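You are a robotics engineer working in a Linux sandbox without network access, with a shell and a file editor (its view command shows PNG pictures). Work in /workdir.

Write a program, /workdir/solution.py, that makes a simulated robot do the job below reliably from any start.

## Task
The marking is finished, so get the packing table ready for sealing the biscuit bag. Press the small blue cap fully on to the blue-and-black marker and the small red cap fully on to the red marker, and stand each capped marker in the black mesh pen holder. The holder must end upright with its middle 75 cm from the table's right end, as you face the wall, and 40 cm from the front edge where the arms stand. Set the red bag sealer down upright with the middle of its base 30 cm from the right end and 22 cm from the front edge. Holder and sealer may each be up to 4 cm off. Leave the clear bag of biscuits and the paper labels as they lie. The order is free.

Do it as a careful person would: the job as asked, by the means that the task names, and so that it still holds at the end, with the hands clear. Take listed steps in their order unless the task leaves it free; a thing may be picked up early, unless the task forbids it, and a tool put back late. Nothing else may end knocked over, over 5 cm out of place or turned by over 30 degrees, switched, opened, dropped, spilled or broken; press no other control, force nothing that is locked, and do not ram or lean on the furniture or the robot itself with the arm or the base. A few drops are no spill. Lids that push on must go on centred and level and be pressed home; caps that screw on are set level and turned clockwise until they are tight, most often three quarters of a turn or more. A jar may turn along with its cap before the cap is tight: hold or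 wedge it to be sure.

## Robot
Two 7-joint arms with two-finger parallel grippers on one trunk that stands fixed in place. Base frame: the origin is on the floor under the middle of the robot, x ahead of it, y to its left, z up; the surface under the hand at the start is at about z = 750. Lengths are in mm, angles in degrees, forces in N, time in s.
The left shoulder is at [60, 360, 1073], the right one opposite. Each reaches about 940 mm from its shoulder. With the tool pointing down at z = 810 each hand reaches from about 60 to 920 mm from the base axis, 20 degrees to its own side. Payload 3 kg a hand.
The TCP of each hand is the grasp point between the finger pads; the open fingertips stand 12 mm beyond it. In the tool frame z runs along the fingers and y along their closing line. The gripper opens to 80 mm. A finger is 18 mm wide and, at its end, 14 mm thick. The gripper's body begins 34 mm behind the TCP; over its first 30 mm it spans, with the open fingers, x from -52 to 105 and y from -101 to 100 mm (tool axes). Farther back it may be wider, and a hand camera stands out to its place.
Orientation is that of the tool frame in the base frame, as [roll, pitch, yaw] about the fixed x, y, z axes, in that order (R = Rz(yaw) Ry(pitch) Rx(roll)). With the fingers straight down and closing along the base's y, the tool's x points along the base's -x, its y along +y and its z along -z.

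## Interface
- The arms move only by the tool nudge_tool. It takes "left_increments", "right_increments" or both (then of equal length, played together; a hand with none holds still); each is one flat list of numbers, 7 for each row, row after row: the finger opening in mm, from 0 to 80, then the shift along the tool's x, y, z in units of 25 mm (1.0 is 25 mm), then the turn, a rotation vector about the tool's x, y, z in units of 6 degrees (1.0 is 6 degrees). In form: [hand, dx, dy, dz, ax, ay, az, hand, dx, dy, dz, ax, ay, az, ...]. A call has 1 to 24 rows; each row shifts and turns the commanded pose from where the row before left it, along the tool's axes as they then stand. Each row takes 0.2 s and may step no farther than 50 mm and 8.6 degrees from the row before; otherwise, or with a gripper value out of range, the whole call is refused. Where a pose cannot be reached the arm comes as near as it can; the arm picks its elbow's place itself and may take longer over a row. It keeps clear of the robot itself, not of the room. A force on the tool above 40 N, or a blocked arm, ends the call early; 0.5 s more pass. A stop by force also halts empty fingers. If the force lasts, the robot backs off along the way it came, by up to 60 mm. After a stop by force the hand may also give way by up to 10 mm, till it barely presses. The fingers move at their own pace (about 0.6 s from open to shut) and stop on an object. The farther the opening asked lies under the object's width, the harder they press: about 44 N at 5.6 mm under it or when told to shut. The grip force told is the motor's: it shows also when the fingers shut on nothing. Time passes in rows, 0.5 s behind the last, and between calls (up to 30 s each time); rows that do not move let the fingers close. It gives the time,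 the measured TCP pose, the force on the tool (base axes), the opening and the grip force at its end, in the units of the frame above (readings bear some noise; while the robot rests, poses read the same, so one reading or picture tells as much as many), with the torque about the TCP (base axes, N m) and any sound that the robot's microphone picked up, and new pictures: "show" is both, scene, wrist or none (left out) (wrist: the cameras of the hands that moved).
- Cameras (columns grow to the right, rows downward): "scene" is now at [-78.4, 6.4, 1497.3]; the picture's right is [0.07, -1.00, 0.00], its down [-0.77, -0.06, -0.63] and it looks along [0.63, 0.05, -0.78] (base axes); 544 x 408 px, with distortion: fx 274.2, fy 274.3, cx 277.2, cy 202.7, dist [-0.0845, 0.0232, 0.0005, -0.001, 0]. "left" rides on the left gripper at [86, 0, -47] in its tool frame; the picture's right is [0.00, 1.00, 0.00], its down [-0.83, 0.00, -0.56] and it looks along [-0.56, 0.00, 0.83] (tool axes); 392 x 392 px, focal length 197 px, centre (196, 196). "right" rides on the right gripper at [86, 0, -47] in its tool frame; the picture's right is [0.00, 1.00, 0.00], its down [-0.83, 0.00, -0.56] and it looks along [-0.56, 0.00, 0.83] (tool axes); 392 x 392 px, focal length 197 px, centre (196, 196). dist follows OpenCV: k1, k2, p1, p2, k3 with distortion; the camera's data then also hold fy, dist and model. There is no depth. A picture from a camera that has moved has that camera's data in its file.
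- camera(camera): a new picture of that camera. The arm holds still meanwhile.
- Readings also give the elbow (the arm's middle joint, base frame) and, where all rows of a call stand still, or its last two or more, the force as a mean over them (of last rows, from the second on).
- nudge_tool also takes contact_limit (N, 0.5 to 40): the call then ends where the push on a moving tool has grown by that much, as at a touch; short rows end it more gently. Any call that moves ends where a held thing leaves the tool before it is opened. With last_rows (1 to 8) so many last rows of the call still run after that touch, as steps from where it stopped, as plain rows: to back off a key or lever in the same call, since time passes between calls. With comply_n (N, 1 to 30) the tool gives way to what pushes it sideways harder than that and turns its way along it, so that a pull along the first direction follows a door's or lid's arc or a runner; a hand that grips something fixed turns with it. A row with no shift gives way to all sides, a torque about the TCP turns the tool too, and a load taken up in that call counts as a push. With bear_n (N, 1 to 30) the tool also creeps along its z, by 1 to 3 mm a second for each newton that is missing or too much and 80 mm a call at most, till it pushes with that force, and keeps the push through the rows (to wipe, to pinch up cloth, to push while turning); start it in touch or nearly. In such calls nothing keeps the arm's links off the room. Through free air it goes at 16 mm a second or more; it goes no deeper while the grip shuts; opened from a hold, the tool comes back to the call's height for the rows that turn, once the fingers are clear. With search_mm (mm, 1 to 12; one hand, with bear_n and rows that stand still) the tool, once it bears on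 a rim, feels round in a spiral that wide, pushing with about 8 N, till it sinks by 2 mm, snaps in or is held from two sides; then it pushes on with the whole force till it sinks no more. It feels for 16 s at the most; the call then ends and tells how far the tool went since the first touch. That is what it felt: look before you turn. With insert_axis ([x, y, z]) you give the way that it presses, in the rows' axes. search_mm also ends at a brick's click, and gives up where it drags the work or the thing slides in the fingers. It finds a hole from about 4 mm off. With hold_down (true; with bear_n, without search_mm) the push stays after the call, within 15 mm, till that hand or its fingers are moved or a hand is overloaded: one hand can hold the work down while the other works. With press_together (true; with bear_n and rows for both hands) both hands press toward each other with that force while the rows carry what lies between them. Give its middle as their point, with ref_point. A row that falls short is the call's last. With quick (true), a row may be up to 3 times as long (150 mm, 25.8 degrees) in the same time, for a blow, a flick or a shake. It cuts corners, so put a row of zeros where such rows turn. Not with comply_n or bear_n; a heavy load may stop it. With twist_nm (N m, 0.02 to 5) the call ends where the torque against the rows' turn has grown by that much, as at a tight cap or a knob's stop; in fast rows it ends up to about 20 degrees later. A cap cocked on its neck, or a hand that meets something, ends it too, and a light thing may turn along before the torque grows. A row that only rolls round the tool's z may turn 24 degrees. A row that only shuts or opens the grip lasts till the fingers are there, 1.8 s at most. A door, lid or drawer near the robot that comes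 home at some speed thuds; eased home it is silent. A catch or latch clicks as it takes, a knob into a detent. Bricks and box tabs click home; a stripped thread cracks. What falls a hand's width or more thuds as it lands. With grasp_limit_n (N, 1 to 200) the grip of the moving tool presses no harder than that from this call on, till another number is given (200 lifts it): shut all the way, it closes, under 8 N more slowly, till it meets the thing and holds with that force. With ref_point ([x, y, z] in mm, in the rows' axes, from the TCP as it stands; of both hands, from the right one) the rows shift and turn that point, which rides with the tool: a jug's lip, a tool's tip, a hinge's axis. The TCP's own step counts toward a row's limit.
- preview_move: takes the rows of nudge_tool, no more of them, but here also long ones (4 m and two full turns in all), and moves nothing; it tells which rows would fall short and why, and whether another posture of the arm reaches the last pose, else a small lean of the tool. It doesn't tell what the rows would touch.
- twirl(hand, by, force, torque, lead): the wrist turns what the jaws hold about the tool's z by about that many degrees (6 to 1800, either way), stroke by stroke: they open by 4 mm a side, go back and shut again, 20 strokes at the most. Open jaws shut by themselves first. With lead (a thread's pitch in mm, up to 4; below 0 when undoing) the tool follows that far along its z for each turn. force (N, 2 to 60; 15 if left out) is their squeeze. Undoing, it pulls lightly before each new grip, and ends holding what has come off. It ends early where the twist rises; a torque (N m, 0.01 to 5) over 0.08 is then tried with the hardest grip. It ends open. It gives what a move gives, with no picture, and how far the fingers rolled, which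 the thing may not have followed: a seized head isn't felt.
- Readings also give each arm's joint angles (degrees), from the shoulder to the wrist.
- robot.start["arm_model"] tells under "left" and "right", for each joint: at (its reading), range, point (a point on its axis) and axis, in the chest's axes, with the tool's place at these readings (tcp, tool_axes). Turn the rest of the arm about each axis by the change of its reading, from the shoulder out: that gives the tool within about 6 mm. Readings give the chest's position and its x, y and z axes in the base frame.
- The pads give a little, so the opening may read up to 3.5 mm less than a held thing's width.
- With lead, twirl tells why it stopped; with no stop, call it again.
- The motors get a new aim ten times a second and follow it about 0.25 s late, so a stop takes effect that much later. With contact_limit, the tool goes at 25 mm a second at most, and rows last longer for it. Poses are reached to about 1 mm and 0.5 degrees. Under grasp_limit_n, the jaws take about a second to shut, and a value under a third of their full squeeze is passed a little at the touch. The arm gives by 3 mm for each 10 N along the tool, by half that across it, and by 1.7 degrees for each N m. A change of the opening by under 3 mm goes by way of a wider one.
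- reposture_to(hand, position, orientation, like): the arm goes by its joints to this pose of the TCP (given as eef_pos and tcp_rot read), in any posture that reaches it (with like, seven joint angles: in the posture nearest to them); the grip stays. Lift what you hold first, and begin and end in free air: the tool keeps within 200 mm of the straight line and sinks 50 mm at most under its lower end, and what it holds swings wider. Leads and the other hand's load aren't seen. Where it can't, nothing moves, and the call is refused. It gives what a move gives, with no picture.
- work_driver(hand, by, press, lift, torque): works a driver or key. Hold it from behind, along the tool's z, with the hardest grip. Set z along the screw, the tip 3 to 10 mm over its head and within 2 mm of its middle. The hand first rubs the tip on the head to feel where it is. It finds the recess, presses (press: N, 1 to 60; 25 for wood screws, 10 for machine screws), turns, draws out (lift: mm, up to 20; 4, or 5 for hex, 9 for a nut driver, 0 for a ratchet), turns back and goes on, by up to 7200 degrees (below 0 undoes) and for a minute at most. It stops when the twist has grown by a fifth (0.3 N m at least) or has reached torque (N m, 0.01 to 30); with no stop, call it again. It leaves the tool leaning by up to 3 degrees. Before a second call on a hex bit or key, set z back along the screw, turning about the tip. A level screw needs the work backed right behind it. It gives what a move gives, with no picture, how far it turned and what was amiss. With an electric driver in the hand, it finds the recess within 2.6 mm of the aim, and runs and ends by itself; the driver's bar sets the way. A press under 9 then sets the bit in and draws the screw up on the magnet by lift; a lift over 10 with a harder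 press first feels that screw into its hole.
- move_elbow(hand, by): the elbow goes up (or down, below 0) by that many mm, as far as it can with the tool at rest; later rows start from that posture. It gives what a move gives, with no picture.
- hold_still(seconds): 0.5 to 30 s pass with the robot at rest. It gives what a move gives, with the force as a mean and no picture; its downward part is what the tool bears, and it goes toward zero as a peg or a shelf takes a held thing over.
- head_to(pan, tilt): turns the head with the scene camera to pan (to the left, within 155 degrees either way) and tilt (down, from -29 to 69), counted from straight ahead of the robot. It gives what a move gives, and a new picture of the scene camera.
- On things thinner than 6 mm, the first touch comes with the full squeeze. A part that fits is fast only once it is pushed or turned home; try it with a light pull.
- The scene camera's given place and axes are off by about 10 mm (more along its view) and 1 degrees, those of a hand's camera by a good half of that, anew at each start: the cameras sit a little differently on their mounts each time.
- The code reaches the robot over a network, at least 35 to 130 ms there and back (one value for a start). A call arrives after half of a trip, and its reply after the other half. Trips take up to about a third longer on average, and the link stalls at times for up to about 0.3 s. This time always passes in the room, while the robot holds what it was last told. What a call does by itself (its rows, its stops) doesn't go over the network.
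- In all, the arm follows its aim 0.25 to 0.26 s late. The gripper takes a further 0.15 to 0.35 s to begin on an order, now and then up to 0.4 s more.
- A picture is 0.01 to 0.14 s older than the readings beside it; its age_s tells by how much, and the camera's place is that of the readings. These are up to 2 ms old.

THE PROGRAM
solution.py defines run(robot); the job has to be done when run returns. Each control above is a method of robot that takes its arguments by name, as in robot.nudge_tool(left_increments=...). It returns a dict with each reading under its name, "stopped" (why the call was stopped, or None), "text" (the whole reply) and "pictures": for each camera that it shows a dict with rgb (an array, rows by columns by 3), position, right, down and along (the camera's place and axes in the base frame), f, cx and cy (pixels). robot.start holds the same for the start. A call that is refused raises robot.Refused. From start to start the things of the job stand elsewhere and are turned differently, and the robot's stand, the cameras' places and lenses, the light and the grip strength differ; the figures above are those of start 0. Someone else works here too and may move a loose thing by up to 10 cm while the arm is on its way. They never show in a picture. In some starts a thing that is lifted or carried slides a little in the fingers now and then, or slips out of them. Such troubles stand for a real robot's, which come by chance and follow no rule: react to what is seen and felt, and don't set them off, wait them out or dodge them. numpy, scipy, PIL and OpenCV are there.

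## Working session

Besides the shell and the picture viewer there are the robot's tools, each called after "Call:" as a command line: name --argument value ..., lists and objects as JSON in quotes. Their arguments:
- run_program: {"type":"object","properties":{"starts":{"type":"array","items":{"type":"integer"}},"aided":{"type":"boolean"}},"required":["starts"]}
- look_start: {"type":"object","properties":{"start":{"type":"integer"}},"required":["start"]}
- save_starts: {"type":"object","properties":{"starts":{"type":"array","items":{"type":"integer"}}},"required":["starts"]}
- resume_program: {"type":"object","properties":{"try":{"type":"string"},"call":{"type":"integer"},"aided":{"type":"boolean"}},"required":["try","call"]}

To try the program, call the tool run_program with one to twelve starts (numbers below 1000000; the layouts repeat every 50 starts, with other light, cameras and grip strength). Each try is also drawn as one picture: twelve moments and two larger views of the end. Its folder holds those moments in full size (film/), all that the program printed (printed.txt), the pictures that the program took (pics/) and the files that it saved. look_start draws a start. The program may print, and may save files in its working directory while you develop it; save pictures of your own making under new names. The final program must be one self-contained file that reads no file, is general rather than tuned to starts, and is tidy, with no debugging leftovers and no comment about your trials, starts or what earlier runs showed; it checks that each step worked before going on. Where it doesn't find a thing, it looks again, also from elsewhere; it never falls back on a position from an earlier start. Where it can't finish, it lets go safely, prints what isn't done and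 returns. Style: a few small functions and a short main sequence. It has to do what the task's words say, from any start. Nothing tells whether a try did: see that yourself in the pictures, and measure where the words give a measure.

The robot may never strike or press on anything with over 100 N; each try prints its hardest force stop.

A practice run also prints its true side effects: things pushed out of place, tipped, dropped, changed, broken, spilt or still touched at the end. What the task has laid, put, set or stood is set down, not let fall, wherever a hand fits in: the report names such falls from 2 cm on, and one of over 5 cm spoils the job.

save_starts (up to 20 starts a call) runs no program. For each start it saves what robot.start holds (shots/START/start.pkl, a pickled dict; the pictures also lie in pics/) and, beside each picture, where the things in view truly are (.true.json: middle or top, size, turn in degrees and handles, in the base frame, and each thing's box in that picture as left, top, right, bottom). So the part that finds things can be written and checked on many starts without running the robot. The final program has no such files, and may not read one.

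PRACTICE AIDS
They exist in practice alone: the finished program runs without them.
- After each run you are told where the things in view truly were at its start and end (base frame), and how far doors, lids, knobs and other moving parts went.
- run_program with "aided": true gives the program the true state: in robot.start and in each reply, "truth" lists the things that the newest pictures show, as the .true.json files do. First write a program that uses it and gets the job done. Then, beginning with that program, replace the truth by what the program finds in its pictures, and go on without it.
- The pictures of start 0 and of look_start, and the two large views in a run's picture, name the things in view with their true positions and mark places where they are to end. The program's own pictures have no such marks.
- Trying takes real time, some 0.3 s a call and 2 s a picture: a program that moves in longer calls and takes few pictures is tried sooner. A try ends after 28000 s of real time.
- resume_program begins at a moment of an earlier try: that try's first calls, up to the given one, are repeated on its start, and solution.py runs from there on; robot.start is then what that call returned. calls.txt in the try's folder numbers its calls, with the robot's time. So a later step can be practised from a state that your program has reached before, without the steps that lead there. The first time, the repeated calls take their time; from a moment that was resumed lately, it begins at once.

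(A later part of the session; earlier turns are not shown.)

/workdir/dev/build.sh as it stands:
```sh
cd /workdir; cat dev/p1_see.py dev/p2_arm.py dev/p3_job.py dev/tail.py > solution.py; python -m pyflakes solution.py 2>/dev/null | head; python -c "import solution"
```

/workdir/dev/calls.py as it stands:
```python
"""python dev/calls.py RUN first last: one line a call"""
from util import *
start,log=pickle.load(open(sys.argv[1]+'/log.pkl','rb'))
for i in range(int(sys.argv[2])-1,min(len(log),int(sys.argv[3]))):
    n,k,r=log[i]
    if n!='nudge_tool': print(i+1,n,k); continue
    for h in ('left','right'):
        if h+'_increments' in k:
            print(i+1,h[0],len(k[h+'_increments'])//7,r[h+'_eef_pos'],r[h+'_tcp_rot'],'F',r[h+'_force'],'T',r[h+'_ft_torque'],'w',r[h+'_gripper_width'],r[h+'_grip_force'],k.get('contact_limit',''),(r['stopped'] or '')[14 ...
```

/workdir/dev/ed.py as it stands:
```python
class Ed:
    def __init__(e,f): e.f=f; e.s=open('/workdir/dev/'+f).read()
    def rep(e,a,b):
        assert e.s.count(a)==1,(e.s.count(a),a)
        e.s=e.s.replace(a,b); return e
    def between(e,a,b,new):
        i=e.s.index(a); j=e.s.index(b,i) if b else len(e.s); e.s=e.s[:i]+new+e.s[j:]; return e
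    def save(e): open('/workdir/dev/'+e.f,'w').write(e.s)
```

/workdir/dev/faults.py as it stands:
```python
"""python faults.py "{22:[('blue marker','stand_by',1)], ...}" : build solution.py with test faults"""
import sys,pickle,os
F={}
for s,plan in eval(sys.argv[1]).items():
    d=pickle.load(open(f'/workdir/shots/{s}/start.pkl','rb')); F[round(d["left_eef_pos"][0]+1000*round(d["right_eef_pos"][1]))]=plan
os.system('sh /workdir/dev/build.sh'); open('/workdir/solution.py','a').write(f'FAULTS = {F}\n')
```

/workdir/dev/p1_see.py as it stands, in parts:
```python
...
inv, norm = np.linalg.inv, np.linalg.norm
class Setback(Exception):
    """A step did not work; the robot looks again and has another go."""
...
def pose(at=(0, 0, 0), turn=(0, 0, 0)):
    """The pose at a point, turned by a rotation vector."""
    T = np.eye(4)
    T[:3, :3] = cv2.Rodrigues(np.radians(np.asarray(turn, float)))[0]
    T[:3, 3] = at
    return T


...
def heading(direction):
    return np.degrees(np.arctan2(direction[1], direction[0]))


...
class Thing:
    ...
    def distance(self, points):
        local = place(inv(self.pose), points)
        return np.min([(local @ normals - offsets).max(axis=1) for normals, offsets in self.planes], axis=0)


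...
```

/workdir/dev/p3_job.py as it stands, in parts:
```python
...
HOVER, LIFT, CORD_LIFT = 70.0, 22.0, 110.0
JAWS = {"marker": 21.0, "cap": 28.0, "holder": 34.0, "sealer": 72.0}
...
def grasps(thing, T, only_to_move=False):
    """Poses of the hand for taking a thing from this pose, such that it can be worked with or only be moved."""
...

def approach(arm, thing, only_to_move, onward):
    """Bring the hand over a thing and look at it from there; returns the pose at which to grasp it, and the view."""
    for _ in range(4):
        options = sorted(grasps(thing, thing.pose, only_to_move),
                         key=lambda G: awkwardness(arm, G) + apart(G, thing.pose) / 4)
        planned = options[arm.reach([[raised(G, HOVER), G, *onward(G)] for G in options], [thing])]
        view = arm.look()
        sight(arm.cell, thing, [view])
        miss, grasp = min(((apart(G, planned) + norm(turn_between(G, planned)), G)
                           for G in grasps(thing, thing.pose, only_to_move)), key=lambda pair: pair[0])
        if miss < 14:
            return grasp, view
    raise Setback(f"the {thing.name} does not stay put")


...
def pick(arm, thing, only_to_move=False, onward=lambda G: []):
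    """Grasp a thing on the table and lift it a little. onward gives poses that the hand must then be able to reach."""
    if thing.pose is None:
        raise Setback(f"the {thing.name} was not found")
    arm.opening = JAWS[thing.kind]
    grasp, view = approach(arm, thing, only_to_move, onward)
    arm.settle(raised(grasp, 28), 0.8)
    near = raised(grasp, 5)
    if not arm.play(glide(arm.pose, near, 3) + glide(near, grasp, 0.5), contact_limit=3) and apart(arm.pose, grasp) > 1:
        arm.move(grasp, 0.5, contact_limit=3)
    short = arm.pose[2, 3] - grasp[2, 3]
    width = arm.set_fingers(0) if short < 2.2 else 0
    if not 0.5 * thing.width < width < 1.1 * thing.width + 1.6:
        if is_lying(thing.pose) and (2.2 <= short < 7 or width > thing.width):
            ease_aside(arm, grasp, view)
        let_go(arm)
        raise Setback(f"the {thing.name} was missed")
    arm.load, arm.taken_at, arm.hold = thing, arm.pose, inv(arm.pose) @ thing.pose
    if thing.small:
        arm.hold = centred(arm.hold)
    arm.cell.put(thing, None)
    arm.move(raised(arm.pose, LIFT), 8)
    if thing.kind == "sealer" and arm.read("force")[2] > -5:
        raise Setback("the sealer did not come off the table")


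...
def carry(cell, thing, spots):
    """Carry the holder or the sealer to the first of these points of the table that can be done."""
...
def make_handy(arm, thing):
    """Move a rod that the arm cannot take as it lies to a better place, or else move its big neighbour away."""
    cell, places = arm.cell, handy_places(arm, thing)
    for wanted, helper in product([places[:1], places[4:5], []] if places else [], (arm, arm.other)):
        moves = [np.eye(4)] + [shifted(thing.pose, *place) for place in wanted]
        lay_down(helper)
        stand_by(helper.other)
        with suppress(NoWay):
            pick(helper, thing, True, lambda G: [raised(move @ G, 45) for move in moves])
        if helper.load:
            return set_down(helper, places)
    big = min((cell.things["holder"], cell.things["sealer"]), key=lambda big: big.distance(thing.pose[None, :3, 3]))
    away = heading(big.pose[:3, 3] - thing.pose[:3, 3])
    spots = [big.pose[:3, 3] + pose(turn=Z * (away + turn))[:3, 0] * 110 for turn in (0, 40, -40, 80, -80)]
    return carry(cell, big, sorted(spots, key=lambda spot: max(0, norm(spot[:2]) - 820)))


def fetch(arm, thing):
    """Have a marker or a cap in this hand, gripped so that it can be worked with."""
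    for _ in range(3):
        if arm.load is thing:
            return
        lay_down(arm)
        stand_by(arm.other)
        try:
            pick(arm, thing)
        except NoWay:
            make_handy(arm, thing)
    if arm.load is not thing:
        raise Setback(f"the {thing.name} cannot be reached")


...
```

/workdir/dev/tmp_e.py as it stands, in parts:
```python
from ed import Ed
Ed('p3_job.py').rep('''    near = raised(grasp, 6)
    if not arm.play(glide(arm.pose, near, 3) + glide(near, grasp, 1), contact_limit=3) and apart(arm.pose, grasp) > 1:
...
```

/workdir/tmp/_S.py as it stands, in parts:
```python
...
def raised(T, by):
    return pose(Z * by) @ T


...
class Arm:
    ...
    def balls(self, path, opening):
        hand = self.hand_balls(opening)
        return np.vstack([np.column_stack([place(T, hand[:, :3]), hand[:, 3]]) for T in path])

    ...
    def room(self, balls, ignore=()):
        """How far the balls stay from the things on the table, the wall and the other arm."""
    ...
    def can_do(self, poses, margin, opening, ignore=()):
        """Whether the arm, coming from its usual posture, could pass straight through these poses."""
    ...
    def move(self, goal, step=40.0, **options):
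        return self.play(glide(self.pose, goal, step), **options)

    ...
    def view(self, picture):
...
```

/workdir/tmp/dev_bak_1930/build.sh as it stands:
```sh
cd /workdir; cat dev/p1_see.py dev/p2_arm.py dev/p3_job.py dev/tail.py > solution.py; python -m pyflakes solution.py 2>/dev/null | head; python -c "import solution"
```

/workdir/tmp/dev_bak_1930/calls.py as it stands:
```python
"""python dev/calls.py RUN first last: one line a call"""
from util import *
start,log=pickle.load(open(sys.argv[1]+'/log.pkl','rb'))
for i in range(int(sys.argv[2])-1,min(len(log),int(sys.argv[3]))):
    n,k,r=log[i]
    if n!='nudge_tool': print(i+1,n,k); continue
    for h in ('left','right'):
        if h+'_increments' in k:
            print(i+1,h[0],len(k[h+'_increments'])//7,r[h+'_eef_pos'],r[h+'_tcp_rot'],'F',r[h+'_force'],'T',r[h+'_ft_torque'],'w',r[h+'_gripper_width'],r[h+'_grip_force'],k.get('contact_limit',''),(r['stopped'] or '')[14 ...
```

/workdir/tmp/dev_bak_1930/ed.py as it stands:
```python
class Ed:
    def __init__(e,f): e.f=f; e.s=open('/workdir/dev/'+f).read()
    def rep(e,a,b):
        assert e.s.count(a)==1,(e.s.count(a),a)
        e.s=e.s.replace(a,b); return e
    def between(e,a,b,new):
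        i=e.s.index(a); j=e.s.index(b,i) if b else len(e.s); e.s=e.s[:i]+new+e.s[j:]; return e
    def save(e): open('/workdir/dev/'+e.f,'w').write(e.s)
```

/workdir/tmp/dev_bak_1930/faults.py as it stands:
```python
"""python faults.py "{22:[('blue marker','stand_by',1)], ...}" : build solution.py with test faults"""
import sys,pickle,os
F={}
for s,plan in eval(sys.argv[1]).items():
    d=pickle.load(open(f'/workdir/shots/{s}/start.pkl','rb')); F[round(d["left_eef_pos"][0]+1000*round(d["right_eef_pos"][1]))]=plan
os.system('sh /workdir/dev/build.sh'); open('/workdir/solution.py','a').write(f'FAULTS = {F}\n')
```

```bash
cd /workdir/dev; export OMP_NUM_THREADS=1 OPENBLAS_NUM_THREADS=1; mkdir -p ../tmp/dev_bak_2230; cp p*.py tail.py ../tmp/dev_bak_2230/
cat > tmp_a.py <<'EOF'
from ed import Ed
e=Ed('p3_job.py')
e.rep('''def approach(arm, thing, only_to_move, onward):
    """Bring the hand over a thing and look at it from there; returns the pose at which to grasp it, and the view."""
    for _ in range(4):
''','''def on_bag(cell, thing):
    bag = cell.things["bag"]
    return thing.small and bag.pose is not None and bag.distance(thing.pose[None, :3, 3])[0] < 30


def approach(arm, thing, only_to_move, onward):
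    """Bring the hand over a thing and look at it from there; returns the pose at which to grasp it, and the view."""
    may_touch = [thing, arm.cell.things["bag"]] if only_to_move and on_bag(arm.cell, thing) else [thing]
    for _ in range(4):
''')
e.rep("for G in options], [thing])]","for G in options], may_touch)]")
e.rep('''    short = arm.pose[2, 3] - grasp[2, 3]
    width =''','''    short = arm.pose[2, 3] - grasp[2, 3]
    if only_to_move and on_bag(arm.cell, thing):
        arm.move(raised(arm.pose, 2))  # it lies higher there, and the film must not be pinched
        short = 0
    width =''')
e.between('''    big = min((cell.things["holder"], cell.things["sealer"])''','''def fetch(''','''    for big in (cell.things["holder"], cell.things["sealer"]):
        if any(arm.can_do([raised(G, HOVER), G], 4, JAWS[thing.kind], [thing, big, arm.other])
               and arm.room(arm.balls([G], JAWS[thing.kind]), [thing, arm.other]) < 20
               for G in grasps(thing, thing.pose) + grasps(thing, thing.pose, True)):
            away = heading(big.pose[:3, 3] - thing.pose[:3, 3])
            spots = [big.pose[:3, 3] + pose(turn=Z * (away + turn))[:3, 0] * 110 for turn in (0, 40, -40, 80, -80)]
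            return carry(cell, big, sorted(spots, key=lambda spot: max(0, norm(spot[:2]) - 820)))
    raise Setback(f"the {thing.name} cannot be reached")


''')
e.save()
EOF
python tmp_a.py; cat kin.py
```

```text
"""kinematic dry run of the planner: python kin.py first last [shift seed lying]"""
from util import *
from scipy.spatial.transform import Rotation as Rot
import traceback
S=load('p1_see','p2_arm','p3_job')
class Fake:
    class Refused(Exception): pass
    def __init__(f,s,W):
        f.start=pickle.load(open(f'/workdir/shots/{s}/start.pkl','rb')); f.r=dict(f.start); f.r['text']='heard: snap'; f.rows=0; f.W=W
    def nudge_tool(f,**kw):
        f.r=dict(f.r); f.r['stopped']=None
        for arm in (f.cell.left,f.cell.right):
            rows=kw.get(arm.side+'_increments')
            if not rows: continue
            T=arm.pose; q=arm.read('joint angles')
            for row in np.reshape(rows,(-1,7)):
                assert S.norm(row[1:4])*25<=50.01 and S.norm(row[4:])*6<=8.6,row
                T=T@S.pose(row[1:4]*25,row[4:]*6); q2=arm.solve(T,q); f.rows+=1
                if q2 is None: f.bad.append((arm.side,T[:3,3].round(),q.round(),traceback.extract_stack()[-5].name)); q2=q
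                q=q2
            h=arm.side
            f.r[h+'_eef_pos']=T[:3,3]; f.r[h+'_tcp_rot']=Rot.from_matrix(T[:3,:3]).as_euler('xyz',True); f.r[h+'_joint angles']=q
            w=row[0]
            if w==0:
                near=[t for t in f.cell.things.values() if t.pose is not None and t.name in S.WORK]
                w=arm.load.width if arm.load else min(near,key=lambda t:t.distance(T[None,:3,3])[0]).width
            f.r[h+'_gripper_width']=w; f.r[h+'_force']=[0,0,-9]
        return f.r
    def reposture_to(f,hand,position,orientation,like):
        f.r=dict(f.r); arm=getattr(f.cell,hand); T=S.hand_down(position); q=np.array(like)
        q=arm.trace(S.glide(arm.chain(q)[0],T),q)[-1]
        f.r[hand+'_eef_pos']=position; f.r[hand+'_tcp_rot']=orientation; f.r[hand+'_joint angles']=q; return f.r
    def camera(f,camera): return {'pictures':{camera:None}}
def world(s,rng,shift,lying=0):
    T=truth(s); c=np.array(T['packing table']['top'])-[340,670,0]
    W={'table':S.pose(c),'bag':S.pose(c+[194,618,0])}
    for n in ('sealer','holder'):
        t=T[NAMES[n]]; W[n]=S.pose((*t['centre'][:2],750),S.Z*t['yaw'])
    W['red marker']=S.lying(c+[185,420,0],0); W['blue marker']=S.lying(c+[55,750,0],180)
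    W['red cap']=S.aimed(c+[220,470,13.5],-S.Z,S.X); W['blue cap']=S.aimed(c+[250,770,13.5],-S.Z,S.X)
    note=''; capped=set()
    if shift:
        th=S.known_things()
        for n in W:
            if n in th: th[n].pose=W[n]
        n=rng.choice(S.WORK[2:] if lying else S.WORK)
        if lying and 'marker' in n and rng.random()<.6: capped.add(n)
        while True:
            a=rng.uniform(0,6.3); d=np.array([np.cos(a),np.sin(a),0])*rng.uniform(.5,1)*shift
            P=S.pose(W[n][:3,3]+d,S.Z*rng.uniform(-30,30))@S.pose(-W[n][:3,3])@W[n]
            if lying: P=S.lying(P[:3,3],rng.uniform(0,360))
            pts=S.place(P,th[n].filling)
            if P[0,3]-c[0]>40 and all(th[m].distance(pts).min()>15 for m in W if m not in (n,'table')): break
        W[n]=P; note=f'{n} {(P[:2,3]-c[:2]).round()} {S.heading(P[:2,2]):.0f} {capped or ""}'
    return W,note,capped
def dry(s,shift=0,seed=0,lying=0):
    W,note,capped=world(s,np.random.default_rng(s+100*seed),shift,lying)
    f=Fake(s,W); f.bad=[]; notes=[]
    def dbg(tag,arm,*a):
        if tag=='cell': f.cell=arm
        if tag=='setback': notes.append(f"SB {a[0]} "+'>'.join(x.name for x in traceback.extract_tb(a[0].__traceback__)[1:]))
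    S.DBG=dbg
    S.find=lambda th,*a:S.on_table(th,th.pose) if th.pose is not None else W[th.name]
    S.find_table=lambda v:W['table']; S.find_biscuits=lambda *a:W['bag']
    S.Arm.view=lambda *a:types.SimpleNamespace(relative_to=lambda T:None); S.Arm.calibrate=lambda *a:None
    S.find_hold=lambda shape,views,hold,*a:hold; S.cord_crosses=lambda *a:s in (16,38)
    S.touch_down=lambda arm,goal,force:(arm.move(goal),0)[1]
    S.shows_in_holder=lambda cell,m,v,needed=2:m.in_holder is not None
    S.shows_colour=lambda v,c,p:float(f'{c} marker' in capped)
    S.clutter=lambda v,p:np.zeros(p.shape[:-2])
    def press(cell,roll):
        S.measure_holds(cell,roll,False); m=cell.right.pose@cell.right.hold
        cell.left.move(S.cap_hand(cell,m,roll,0)); notes.append((m[:3,3]-W['table'][:3,3]).round().astype(int).tolist()); return True
    S.press_cap_on=press
    if not hasattr(S,'_mh'): S._mh=S.make_handy
    S.make_handy=lambda arm,th:(notes.append('handy '+th.name),S._mh(arm,th))
    S.print=lambda *a:notes.append(' '.join(map(str,a)))
    t0=time.time()
    try: S.run(f)
    except Exception as e: notes.append('EXC '+repr(e)+' '+'>'.join(f'{x.name}:{x.lineno}' for x in traceback.extract_tb(e.__traceback__)[2:]))
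    print(s,note,notes[:6],notes[-1] if len(notes)>6 else '',f.rows,f'{time.time()-t0:.0f}s',f.bad[:1] or '',flush=True)
if __name__=='__main__':
    a=[int(x) for x in sys.argv[1:]]+[0,0,0]
    for s in range(a[0],a[1]): dry(s,a[2],a[3],a[4])
```

```bash
cd /workdir/dev; export OMP_NUM_THREADS=1 OPENBLAS_NUM_THREADS=1
cat > tmp_a.py <<'EOF'
from ed import Ed
e=Ed('p3_job.py')
e.between('''    for big in (cell.things["holder"], cell.things["sealer"]):''','''def fetch(''','''    return make_room(arm, thing)


def make_room(arm, thing):
    """Move the holder or the sealer away from a rod, if that frees a grasp."""
    def free_grasps(without):
        return sum(arm.can_do([raised(G, HOVER), G], 4, JAWS[thing.kind], [thing, arm.other, without])
                   for G in grasps(thing, thing.pose) + grasps(thing, thing.pose, True))

    big = max((None, arm.cell.things["holder"], arm.cell.things["sealer"]), key=free_grasps)
    if big is None:
        raise Setback(f"the {thing.name} cannot be reached")
    away = heading(big.pose[:3, 3] - thing.pose[:3, 3])
    spots = [big.pose[:3, 3] + pose(turn=Z * (away + turn))[:3, 0] * 110 for turn in (0, 40, -40, 80, -80)]
    carry(arm.cell, big, sorted(spots, key=lambda spot: max(0, norm(spot[:2]) - 820)))


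''')
e.rep('''"""Move a rod that the arm cannot take as it lies to a better place, or else move its big neighbour away."""''','''"""Move a rod that the arm cannot take as it lies to a better place, or else make room round it."""''')
e.save()
EOF
python tmp_a.py; (timeout 550 python kin.py 0 14 100 3 1 > ../tmp/k1.txt &  timeout 550 python kin.py 14 28 100 4 1 > ../tmp/k2.txt; wait); cut -c1-220 ../tmp/k1.txt ../tmp/k2.txt
```

```text
0 blue marker [126. 752.] -128 {np.str_('blue marker')} [[210, 420, 85], 'The table is ready.']  497 5s 
1 blue marker [ 97. 780.] -150 {np.str_('blue marker')} [[210, 420, 85], 'The table is ready.']  516 8s 
2 red cap [194. 374.] 69  [[240, 810, 85], 'handy red cap', [180, 420, 85], 'The table is ready.']  758 21s 
3 red marker [208. 361.] 39 {np.str_('red marker')} [[240, 810, 85], 'handy red marker', 'The table is ready.']  626 25s 
4 red cap [276. 430.] 76  [[240, 810, 85], 'handy red cap', 'handy red cap', [180, 420, 85], 'The table is ready.']  927 44s 
5 red marker [112. 446.] -138  [[210, 330, 85], [210, 420, 85], 'The table is ready.']  645 10s 
6 red cap [202. 524.] -11  [[240, 810, 85], 'handy red cap', [180, 420, 85], 'The table is ready.']  771 59s 
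7 red cap [278. 524.] 89  [[240, 810, 85], 'handy red cap', [210, 420, 85], 'The table is ready.']  758 21s 
8 blue cap [162. 741.] 90  [[210, 810, 85], [210, 420, 85], 'The table is ready.']  678 8s 
9 blue cap [198. 714.] -3  [[240, 810, 150], [120, 450, 85], 'The table is ready.']  666 11s 
10 blue marker [ 49. 824.] 112  [[240, 810, 85], [210, 390, 85], 'The table is ready.']  625 6s 
11 red marker [132. 353.] -74 {np.str_('red marker')} [[240, 810, 85], 'handy red marker', 'The table is ready.']  588 14s 
12 blue marker [135. 755.] -1 {np.str_('blue marker')} [[240, 450, 85], 'The table is ready.']  476 4s 
13 red marker [199. 351.] 117 {np.str_('red marker')} [[270, 450, 85], 'The table is ready.']  544 6s 
14 red cap [146. 446.] 167  [[240, 810, 85], [150, 420, 85], 'The table is ready.']  691 12s 
15 red marker [226. 354.] -52  [[240, 810, 85], [210, 420, 85], 'The table is ready.']  637 9s 
16 blue cap [188. 774.] 45  [[270, 330, 85], [210, 420, 85], 'The table is ready.']  695 17s 
17 blue marker [ 82. 685.] 33 {np.str_('blue marker')} [[210, 420, 85], 'The table is ready.']  482 8s 
18 blue cap [311. 767.] -31  [[240, 810, 85], [210, 420, 85], 'The table is ready.']  631 10s 
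19 red cap [152. 527.] 89  [[240, 810, 85], [210, 420, 85], 'The table is ready.']  677 8s 
20 blue cap [344. 738.] -128  ['handy blue cap', 'handy blue cap', [270, 780, 150], [210, 810, 85], 'The table is ready.']  1047 59s 
21 blue marker [ 43. 841.] 33 {np.str_('blue marker')} [[210, 420, 85], 'The table is ready.']  497 6s 
22 red marker [131. 451.] -165  [[210, 810, 85], [210, 390, 85], 'The table is ready.']  653 9s 
23 blue cap [156. 741.] 176  [[270, 840, 150], [210, 420, 85], 'The table is ready.']  630 16s 
24 red marker [215. 358.] -141 {np.str_('red marker')} [[240, 480, 85], 'The table is ready.']  517 43s 
25 blue marker [125. 800.] 107 {np.str_('blue marker')} [[210, 420, 85], 'The table is ready.']  501 5s 
26 blue marker [109. 791.] -74 {np.str_('blue marker')} [[210, 420, 85], 'The table is ready.']  514 5s 
27 red cap [154. 503.] -40  [[240, 810, 85], 'handy red cap', 'handy red cap', [210, 360, 85], 'The table is ready.']  883 30s 
```

```bash
cd /workdir/dev; export OMP_NUM_THREADS=1 OPENBLAS_NUM_THREADS=1
python faults.py "{7:[('red cap','measure_holds',0.5)], 5:[('red cap','measure_holds',0.1)]}"; tail -1 ../solution.py
```

```text
FAULTS = {-245452: [('red cap', 'measure_holds', 0.5)], -113442: [('red cap', 'measure_holds', 0.1)]}
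```

Call:
run_program --starts '[7,5]' --aided true

```text
start 7: the program ran to its end; ended at 943 s after 605 calls; force stops 0; side effects: none; picture: runs/026_start7/film.png
truly, at the start (base frame, mm): mesh pen holder middle [679.0, 261.0, 796.0], turned -138.0 degrees; packing table top [690.0, 50.0, 750.0], turned -90.0 degrees; blue marker pen middle [405.0, 130.0, 755.0], turned -90.0 degrees; red marker pen middle [535.0, -200.0, 755.0], turned -90.0 degrees; bag sealer middle [763.0, -283.0, 789.0], turned -65.0 degrees; sealer arm middle [733.0, -219.0, 920.0], turned to 0.1 degrees (shut 0.0, open 70.0); blue marker cap middle [600.0, 150.0, 763.0], turned -90.0 degrees; sticky label middle [569.0, 237.0, 752.0], turned -59.0 degrees; red marker cap middle [570.0, -150.0, 763.0], turned -90.0 degrees; pillow biscuit middle [540.0, 16.0, 767.0], turned 23.0 degrees; chocolate tart middle [554.0, 18.0, 756.0], turned -72.0 degrees; pillow biscuit middle [509.0, 21.0, 755.0], turned -69.0 degrees; pillow biscuit middle [527.0, 15.0, 755.0], turned 16.0 degrees; pillow biscuit middle [534.0, -6.0, 765.0], turned 32.0 degrees; pillow biscuit middle [532.0, 0.0, 755.0], turned 27.0 degrees; pillow biscuit middle [587.0, 4.0, 755.0], turned -52.0 degrees
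truly, at the end (base frame, mm): mesh pen holder middle [747.0, 129.0, 796.0], turned -138.0 degrees; packing table top [690.0, 50.0, 750.0], turned -90.0 degrees; blue marker pen middle [709.0, 131.0, 818.0], turned 146.0 degrees; red marker pen middle [787.0, 128.0, 818.0], turned -140.0 degrees; bag sealer middle [573.0, -314.0, 789.0], turned -66.0 degrees; sealer arm middle [544.0, -250.0, 920.0], turned to -0.0 degrees (shut 0.0, open 70.0); blue marker cap middle [693.0, 132.0, 872.0], turned -102.0 degrees; sticky label middle [569.0, 237.0, 752.0], turned -59.0 degrees; sealer timer dial middle [625.0, -431.0, 780.0], turned to 77.1 degrees (shut 0.0, open 270.0); red marker cap middle [800.0, 126.0, 873.0], turned 93.0 degrees; pillow biscuit middle [544.0, -56.0, 755.0], turned -102.0 degrees; chocolate tart middle [560.0, -32.0, 766.0], turned -33.0 degrees; pillow biscuit middle [540.0, 16.0, 767.0], turned 23.0 degrees; pillow biscuit middle [509.0, 21.0, 755.0], turned -70.0 degrees; pillow biscuit middle [527.0, 15.0, 755.0], turned 16.0 degrees; chocolate tart middle [554.0, 18.0, 756.0], turned -72.0 degrees
truly, parts that move: sealer arm turns from 0 (shut) to 70 (open) degrees: 0.1 at the start, -0 to 8.7 on the way, -0 at the end; sealer timer dial turns from 0 (shut) to 270 (open) degrees: 77.1 at the start, 77.1 to 77.1 on the way, 77.1 at the end
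90 FAULT ('red cap', 'measure_holds', 0.5)
90 SLID ('left', 'red cap') [0.4 0.  5.3] -> [-81.5 123.7  85.3] w 0.2 z 903 down [0.  0.7 0.7] 90
90 SETBACK the red cap slipped out of the fingers do>do>cap_marker>press_cap_on>measure_holds>move>play
126 SLID ('left', 'red cap') [-81.5 123.7  85.3] -> [ 1.4 -0.2 10.6] w 9.2 z 786 down [-0.5 -0.   0.8] 91
140 miss (0, 0) 22.8 F [ 0.9 -0.9  0.1]
146 miss (0, 2) 22.4 F [-0.8 -0.1 -0.4]
150 miss (0, -2) 22.3 F [-1.6 -0.7 -0.9]
160 miss (0, 0) 22.4 F [-1.4  0.4 -0.3]
166 miss (1.8, 1) 22.5 F [-0.8  0.1 -0.3]
172 miss (-1.8, -1) 22.3 F [-0.4 -0.2 -1.1]
178 miss (1.8, -1) 22.5 F [-1.6  0.1 -1.1]
183 miss (-1.8, 1) 22.4 F [-1.  -0.4 -0.1]
194 miss (0, 0) 21.0 F [-1.8 -0.  -1.2]
200 miss (0, 3.8) 21.3 F [-1.  -1.3 -0.6]
206 miss (0, -3.8) 21.0 F [-0.1 -0.8 -0.7]
207 SETBACK the red cap did not go on do>do>cap_marker
250 SETBACK the red cap was missed do>do>cap_marker>fetch>pick
277 SLID ('right', 'sealer') [-41.    0.9 216.8] -> [-29.7   0.3 228.6] w 37.0 z 1028 down [-0.  0.  1.] 5
277 SETBACK the sealer did not come off the table do>do>carry>pick
280 SLID ('right', 'sealer') [-29.7   0.3 228.6] -> [-25.   -0.  217.1] w 37.0 z 1006 down [-0.  0.  1.] 0
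303 SLID ('right', 'sealer') [-25.   -0.  217.1] -> [-27.8   0.5 226.4] w 36.9 z 1025 down [0. 0. 1.] 5
303 SETBACK the sealer did not come off the table do>do>carry>pick
306 SLID ('right', 'sealer') [-27.8   0.5 226.4] -> [-24.3   0.7 216.1] w 36.9 z 1005 down [0. 0. 1.] 0
329 SLID ('right', 'sealer') [-24.3   0.7 216.1] -> [-28.   -0.9 228.3] w 37.1 z 1026 down [ 0. -0.  1.] 5
329 SETBACK the sealer did not come off the table do>do>carry>pick
332 SLID ('right', 'sealer') [-28.   -0.9 228.3] -> [-24.3  -0.  216.9] w 37.1 z 1006 down [ 0. -0.  1.] 0
360 SLID ('left', 'red cap') [ 1.4 -0.2 10.6] -> [-2.4 -0.2  9.6] w 9.2 z 787 down [-0.5 -0.   0.8] 90
382 SETBACK no clear way for the right arm do>do>stand_marker>side_look>reach>plan
436 SLID ('right', 'sealer') [-24.3  -0.  216.9] -> [-29.9  -0.3 228.1] w 36.9 z 1027 down [ 0. -0.  1.] 5
The table is ready.
calls 449 pics 80 cpu 161

start 5: the program ran to its end; ended at 584 s after 432 calls; force stops 0; side effects: none; picture: runs/026_start5/film.png
truly, at the start (base frame, mm): mesh pen holder middle [707.0, 379.0, 796.0], turned 123.0 degrees; packing table top [690.0, 100.0, 750.0], turned -90.0 degrees; blue marker pen middle [405.0, 180.0, 755.0], turned -90.0 degrees; red marker pen middle [535.0, -150.0, 755.0], turned -90.0 degrees; bag sealer middle [796.0, -241.0, 789.0], turned -15.0 degrees; sealer arm middle [728.0, -222.0, 919.0], turned to 0.1 degrees (shut 0.0, open 70.0); red marker cap middle [570.0, -100.0, 763.0], turned -90.0 degrees; sticky label middle [569.0, 287.0, 752.0], turned -59.0 degrees; backing paper middle [569.0, 287.0, 750.0], turned -59.0 degrees; chocolate tart middle [560.0, 18.0, 766.0], turned -33.0 degrees; pillow biscuit middle [544.0, -6.0, 755.0], turned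 -102.0 degrees; blue marker cap middle [600.0, 200.0, 763.0], turned -90.0 degrees; pillow biscuit middle [549.0, 14.0, 755.0], turned -68.0 degrees; pillow biscuit middle [564.0, 27.0, 755.0], turned 17.0 degrees; pillow biscuit middle [584.0, 30.0, 755.0], turned -60.0 degrees; pillow biscuit middle [534.0, 44.0, 765.0], turned 32.0 degrees
truly, at the end (base frame, mm): mesh pen holder middle [748.0, 186.0, 796.0], turned 123.0 degrees; packing table top [690.0, 100.0, 750.0], turned -90.0 degrees; blue marker pen middle [756.0, 224.0, 818.0], turned -179.0 degrees; red marker pen middle [786.0, 179.0, 818.0], turned 77.0 degrees; bag sealer middle [572.0, -267.0, 791.0], turned -16.0 degrees; sealer arm middle [502.0, -250.0, 920.0], turned to -0.0 degrees (shut 0.0, open 70.0); sealer timer dial middle [695.0, -303.0, 783.0], turned to 77.1 degrees (shut 0.0, open 270.0); sticky label middle [569.0, 278.0, 752.0], turned -60.0 degrees; blue marker cap middle [759.0, 239.0, 872.0], turned -79.0 degrees; pillow biscuit middle [540.0, 66.0, 767.0], turned 23.0 degrees; pillow biscuit middle [509.0, 71.0, 755.0], turned -69.0 degrees; pillow biscuit middle [527.0, 65.0, 755.0], turned 16.0 degrees; chocolate tart middle [554.0, 68.0, 756.0], turned -72.0 degrees; red marker cap middle [801.0, 174.0, 872.0], turned 176.0 degrees; pillow biscuit middle [534.0, 44.0, 765.0], turned 32.0 degrees; pillow biscuit middle [532.0, 50.0, 755.0], turned 27.0 degrees
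truly, parts that move: sealer arm turns from 0 (shut) to 70 (open) degrees: 0.1 at the start, 0 to 1.3 on the way, -0 at the end; sealer timer dial turns from 0 (shut) to 270 (open) degrees: 77.1 at the start, 77.1 to 77.1 on the way, 77.1 at the end
48 miss (0, 0) 21.3 F [-0.1  0.3 -1.1]
51 miss (0, 2) 21.2 F [-0.5  1.1 -0.8]
91 FAULT ('red cap', 'measure_holds', 0.1)
91 SLID ('left', 'red cap') [0.3 0.  4.1] -> [-48.1 131.4 116.4] w 0.0 z 930 down [0.  0.7 0.7] 90
91 ['heard: thud']
91 SETBACK the red cap slipped out of the fingers do>do>cap_marker>press_cap_on>measure_holds>move>play
121 SLID ('left', 'red cap') [-48.1 131.4 116.4] -> [ 0.5 -0.2 11.7] w 9.0 z 787 down [-0.5  0.   0.9] 90
135 miss (0, 0) 22.0 F [-1.7 -0.4 -0.6]
141 miss (0, 2) 21.9 F [-1.2 -0.7 -0.4]
144 miss (0, -2) 22.3 F [-0.6  0.3  0.1]
152 miss (0, 0) 21.6 F [-1.2 -0.2 -0.5]
157 miss (1.8, 1) 21.9 F [-0.7  0.1  0.3]
160 miss (-1.8, -1) 20.7 F [-0.9 -0.3 -0.8]
164 miss (1.8, -1) 20.6 F [-1.  -0.7 -0. ]
170 miss (-1.8, 1) 20.5 F [-0.8 -0.  -1.3]
179 miss (0, 0) 21.5 F [ 0.  -0.1  0.2]
186 press (0, 3.8) -1.2 False F [-2.8 -0.8  0.3]
187 press (0, 3.8) -1.6 False F [-10.3  -0.7  -1.2]
187 miss (0, 3.8) -1.6 F [-10.3  -0.7  -1.2]
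191 miss (0, -3.8) 21.8 F [-1.  -0.9 -0.8]
192 SETBACK the red cap did not go on do>do>cap_marker
232 SLID ('left', 'red cap') [ 0.5 -0.2 11.7] -> [ 1.  -0.3  6.9] w 8.9 z 785 down [-0.  0.  1.] 89
244 SLID ('left', 'red cap') [ 1.  -0.3  6.9] -> [ 0.2 -0.1 11.6] w 9.0 z 787 down [-0.5 -0.   0.8] 90
The table is ready.
calls 299 pics 52 cpu 67
```

```bash
cd /workdir/dev; export OMP_NUM_THREADS=1 OPENBLAS_NUM_THREADS=1; python calls.py ../runs/026_start7 240 283; echo; python calls.py ../runs/026_start7 428 443; grep -h "SLID ('right', 'sealer')" ../runs/02[1-5]*/printed.txt | cut -c1-140 | head -50
```

```text
240 camera {'camera': 'left'}
241 l 2 [652.5, -81.6, 793.8] [179.7, -32.0, 71.3] F [-0.6, 0.3, 0.4] T [0.0, -0.03, 0.03] w 28.2 0.0  
242 l 1 [652.5, -83.3, 792.5] [179.8, -32.0, 71.3] F [0.4, -0.5, 0.7] T [0.0, 0.02, 0.0] w 28.2 0.1  
243 l 1 [653.8, -83.4, 792.5] [-179.7, -31.8, 71.5] F [0.4, -0.5, -0.4] T [0.02, 0.0, -0.01] w 28.2 0.0  
244 l 18 [653.9, -85.0, 768.7] [179.4, -32.0, 71.5] F [-0.9, 0.4, 0.9] T [-0.25, -0.13, 0.0] w 28.2 0.1 3  12 (left hand): the force on the tool changed
245 l 5 [652.7, -84.4, 768.6] [-180.0, -32.2, 71.2] F [0.0, -0.8, -0.4] T [0.02, -0.03, -0.03] w 20.7 0.1  
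246 l 2 [655.1, -83.5, 770.1] [-180.0, -32.2, 71.2] F [0.0, -0.1, 0.4] T [0.0, -0.01, -0.01] w 20.7 0.1  
247 l 5 [655.0, -83.5, 770.0] [-180.0, -32.2, 71.2] F [0.9, -0.1, -0.5] T [0.02, 0.02, 0.01] w 8.5 23.0  
248 l 10 [657.3, -83.5, 770.8] [-180.0, -32.1, 71.2] F [-0.2, 0.2, -0.2] T [0.01, 0.03, 0.02] w 8.5 23.1 5  3 (left hand): the force on the tool changed 
249 l 5 [656.8, -83.8, 770.4] [-180.0, -32.2, 71.2] F [-0.4, 0.0, -0.2] T [0.02, 0.02, 0.02] w 24.7 0.1  
250 l 4 [654.9, -83.2, 839.9] [-179.9, -32.1, 71.2] F [0.5, -0.4, 0.4] T [0.0, 0.01, -0.03] w 24.7 0.1  
251 l 18 [517.9, 329.4, 1200.4] [-179.9, 0.0, -179.9] F [-0.2, 0.4, 0.8] T [-0.01, 0.0, 0.0] w 24.7 0.0  
252 reposture_to {'hand': 'left', 'position': [520.0, 330.0, 1200.0], 'orientation': [180, 0, 180], 'like': [11.21, -8.12, 6.93, 117.65, 1.04, 70.41, 17.72]}
253 r 9 [534.0, -192.5, 784.0] [179.7, 0.0, 179.3] F [0.2, -0.8, 0.1] T [0.02, -0.01, 0.02] w 8.9 23.1  
254 r 24 [536.4, -192.9, 763.0] [179.7, 0.0, 178.9] F [-0.5, 0.0, -0.4] T [-0.03, 0.01, 0.01] w 8.9 23.0 2.5  17 (right hand): the force on the tool change
255 r 5 [536.4, -192.9, 763.0] [179.7, 0.0, 178.9] F [-0.4, 0.2, 0.0] T [0.0, -0.03, -0.04] w 24.9 0.1  
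256 r 4 [535.8, -194.2, 833.4] [179.7, 0.0, 178.9] F [-0.2, -0.2, -0.2] T [0.02, 0.02, 0.02] w 24.9 0.0  
257 r 14 [520.7, -330.1, 1200.6] [179.9, -0.2, -179.8] F [-0.3, -0.1, -0.2] T [-0.04, 0.01, -0.01] w 24.9 0.0  
258 reposture_to {'hand': 'right', 'position': [520.0, -330.0, 1200.0], 'orientation': [180, 0, 180], 'like': [7.33, -9.92, 5.26, 117.99, 0.95, 71.89, 12.21]}
259 r 7 [469.1, -427.7, 1109.8] [180.0, -29.9, 179.9] F [0.0, 0.6, 0.3] T [0.0, -0.05, -0.01] w 80.1 0.1  
260 camera {'camera': 'right'}
261 r 7 [623.3, -271.3, 1131.0] [180.0, -12.1, -180.0] F [0.1, 0.1, -0.3] T [0.0, -0.03, 0.0] w 80.1 0.1  
262 camera {'camera': 'right'}
263 l 10 [599.5, 102.1, 1107.7] [-180.0, -12.0, 160.3] F [0.7, 0.1, 0.6] T [0.01, -0.02, 0.02] w 80.0 0.1  
264 camera {'camera': 'left'}
265 l 7 [471.6, 289.7, 1104.1] [-179.8, -21.9, 179.8] F [0.3, -0.1, 0.7] T [0.04, 0.02, -0.02] w 80.0 0.0  
266 camera {'camera': 'left'}
267 l 10 [520.0, 399.9, 1097.9] [179.9, -0.5, 134.9] F [0.1, -0.2, -0.8] T [-0.02, -0.02, 0.01] w 80.0 0.1  
268 r 12 [744.0, -248.8, 1075.5] [179.8, 0.0, 116.6] F [-0.3, -0.2, 0.3] T [0.0, -0.02, 0.01] w 72.0 0.0  
269 camera {'camera': 'right'}
270 r 2 [752.4, -259.8, 1074.8] [179.8, 0.0, 115.1] F [-0.6, 0.2, 0.5] T [-0.01, -0.05, -0.02] w 72.0 0.2  
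271 camera {'camera': 'right'}
272 r 2 [754.3, -260.9, 1032.3] [-179.7, -0.2, 115.1] F [-0.6, -1.1, 1.1] T [0.0, -0.02, 0.0] w 72.0 0.1  
273 r 1 [753.5, -260.2, 1033.5] [-180.0, 0.5, 115.1] F [0.0, -0.1, -0.1] T [-0.02, 0.03, -0.02] w 72.0 0.1  
274 r 18 [752.6, -259.2, 1005.0] [179.8, 0.0, 115.1] F [-0.7, -0.4, 0.1] T [-0.01, 0.03, 0.0] w 72.0 0.0 3 
275 r 3 [753.4, -260.1, 1006.0] [-179.7, -0.2, 115.1] F [0.3, 0.5, -0.9] T [0.01, 0.02, 0.0] w 72.0 0.0 3 
276 r 5 [753.4, -260.8, 1006.0] [-179.8, -0.3, 115.1] F [-1.4, 0.4, 0.0] T [0.01, 0.01, 0.02] w 37.0 23.4  
277 r 3 [753.4, -260.1, 1027.7] [-179.7, -0.1, 115.0] F [-1.6, 0.7, -4.9] T [-0.16, 0.04, -0.07] w 37.0 22.8  
278 l 9 [519.0, 330.3, 1200.3] [-179.6, 0.1, -179.8] F [-0.6, 0.5, 0.5] T [-0.01, -0.04, -0.01] w 80.0 0.1  
279 reposture_to {'hand': 'left', 'position': [520.0, 330.0, 1200.0], 'orientation': [180, 0, 180], 'like': [11.21, -8.12, 6.93, 117.65, 1.04, 70.41, 17.72]}
280 r 24 [753.1, -260.9, 1006.2] [-179.9, -0.2, 115.1] F [-1.9, 0.6, -3.6] T [-0.1, -0.08, 0.01] w 37.0 23.2 6  18 (right hand): the force on the tool change
281 r 5 [753.6, -261.1, 1006.0] [-179.9, -0.3, 115.1] F [-0.3, -0.4, -0.3] T [0.02, 0.02, 0.01] w 66.8 0.0  
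282 r 4 [753.1, -261.0, 1075.2] [-179.9, -0.3, 115.1] F [0.1, 0.4, -0.4] T [0.0, 0.01, 0.02] w 66.8 0.1  
283 r 13 [519.6, -329.1, 1201.6] [-179.9, 0.0, -179.9] F [0.7, 0.3, -0.5] T [0.01, 0.0, -0.03] w 66.8 0.1  

428 r 16 [746.3, -248.8, 1074.0] [-179.8, -0.2, 116.1] F [0.1, 0.5, -0.5] T [-0.05, -0.02, -0.02] w 72.0 0.0  
429 camera {'camera': 'right'}
430 r 2 [752.2, -257.8, 1034.5] [179.8, 0.0, 114.9] F [-0.4, 0.4, -0.4] T [-0.03, -0.01, 0.03] w 72.0 0.0  
431 r 1 [752.9, -257.6, 1032.9] [179.8, 0.1, 114.4] F [-0.6, 0.1, -0.8] T [0.0, -0.01, 0.0] w 72.0 0.1  
432 r 1 [753.3, -259.0, 1033.5] [-179.8, -0.1, 114.8] F [0.4, 0.3, -1.0] T [-0.03, 0.0, 0.03] w 72.0 0.0  
433 r 1 [753.2, -259.0, 1033.2] [-179.9, 0.0, 114.8] F [0.0, -0.6, 0.1] T [-0.01, -0.01, -0.02] w 72.0 0.0  
434 r 18 [753.4, -258.6, 1005.0] [-179.9, -0.1, 114.3] F [1.2, -0.1, -0.4] T [-0.02, -0.05, 0.02] w 72.0 0.1 3 
435 r 5 [753.2, -258.5, 1006.1] [179.7, 0.1, 114.3] F [-1.1, -0.7, 2.2] T [0.02, -0.04, 0.01] w 36.9 22.6  
436 r 3 [753.3, -258.1, 1027.0] [179.9, 0.2, 114.2] F [-1.4, 0.3, -6.3] T [-0.03, 0.0, -0.05] w 36.9 23.4  
437 r 8 [557.6, -290.5, 1028.2] [179.7, 0.1, 114.2] F [0.3, -0.8, -10.0] T [0.12, 0.07, 0.01] w 36.8 22.4 5 
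438 r 24 [556.5, -290.9, 1023.9] [179.6, 0.2, 114.3] F [0.2, 1.6, -3.9] T [0.06, 0.02, 0.0] w 36.8 23.0 6  7 (right hand): the force on the tool changed
439 r 5 [556.6, -291.3, 1024.2] [179.6, 0.2, 114.2] F [0.3, 0.7, 0.4] T [0.01, 0.01, 0.02] w 66.7 0.1  
440 r 4 [557.3, -292.2, 1092.9] [179.6, 0.2, 114.2] F [0.1, 0.2, -0.6] T [-0.01, 0.01, -0.01] w 66.7 0.1  
441 camera {'camera': 'right'}
442 r 14 [468.7, -431.1, 1109.1] [179.6, -29.8, -179.8] F [0.6, 0.0, 0.2] T [0.0, -0.01, -0.01] w 80.1 0.0  
443 camera {'camera': 'right'}
131 SLID ('right', 'sealer') [ 40.3   0.5 216.3] -> [ 28.   -0.6 218.8] w 36.9 z 1029 down [-0. -0.  1.] 3
127 SLID ('right', 'sealer') [-40.1   1.8 216.7] -> [-29.8   0.2 218.7] w 37.1 z 1028 down [0. 0. 1.] 3
118 SLID ('right', 'sealer') [ 39.7  -0.1 215.5] -> [ 38.6   0.  241.2] w 36.9 z 1030 down [-0.  0.  1.] 1
141 SLID ('right', 'sealer') [ 38.6   0.  241.2] -> [ 32.6  -0.9 218.9] w 36.9 z 1027 down [-0. -0.  1.] 1
211 SLID ('right', 'sealer') [-40.   -0.2 216. ] -> [-29.    0.3 218.1] w 36.5 z 1027 down [-0. -0.  1.] 3
212 SLID ('right', 'sealer') [-29.    0.3 218.1] -> [-25.9   0.5 234.4] w 45.8 z 1024 down [-0.  0.  1.] 0
236 SLID ('right', 'sealer') [-25.9   0.5 234.4] -> [-31.2   0.1 219.7] w 36.7 z 1027 down [-0. -0.  1.] 3
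158 SLID ('right', 'sealer') [ 40.7  -1.1 217. ] -> [ 30.9   0.5 219.2] w 37.1 z 1029 down [-0. -0.  1.] 3
148 SLID ('right', 'sealer') [-40.2   1.  216.5] -> [-30.6  -0.  217.9] w 36.9 z 1010 down [0. 0. 1.] 2
270 SLID ('right', 'sealer') [-30.6  -0.  217.9] -> [-39.8  -0.4 216.6] w 36.9 z 1028 down [-0. -0.  1.] 1
409 SLID ('right', 'sealer') [-39.8  -0.4 216.6] -> [-32.1  -0.1 211.7] w 37.1 z 1002 down [ 0. -0.  1.] 1
453 SLID ('right', 'sealer') [-32.1  -0.1 211.7] -> [-25.9   1.9 221.8] w 37.0 z 1027 down [-0. -0.  1.] 5
594 SLID ('right', 'sealer') [-25.9   1.9 221.8] -> [-28.6  -0.3 212.8] w 36.9 z 1004 down [ 0. -0.  1.] 0
827 SLID ('right', 'sealer') [-28.6  -0.3 212.8] -> [-36.7  -0.7 217.1] w 37.1 z 1027 down [-0.  0.  1.] 1
```

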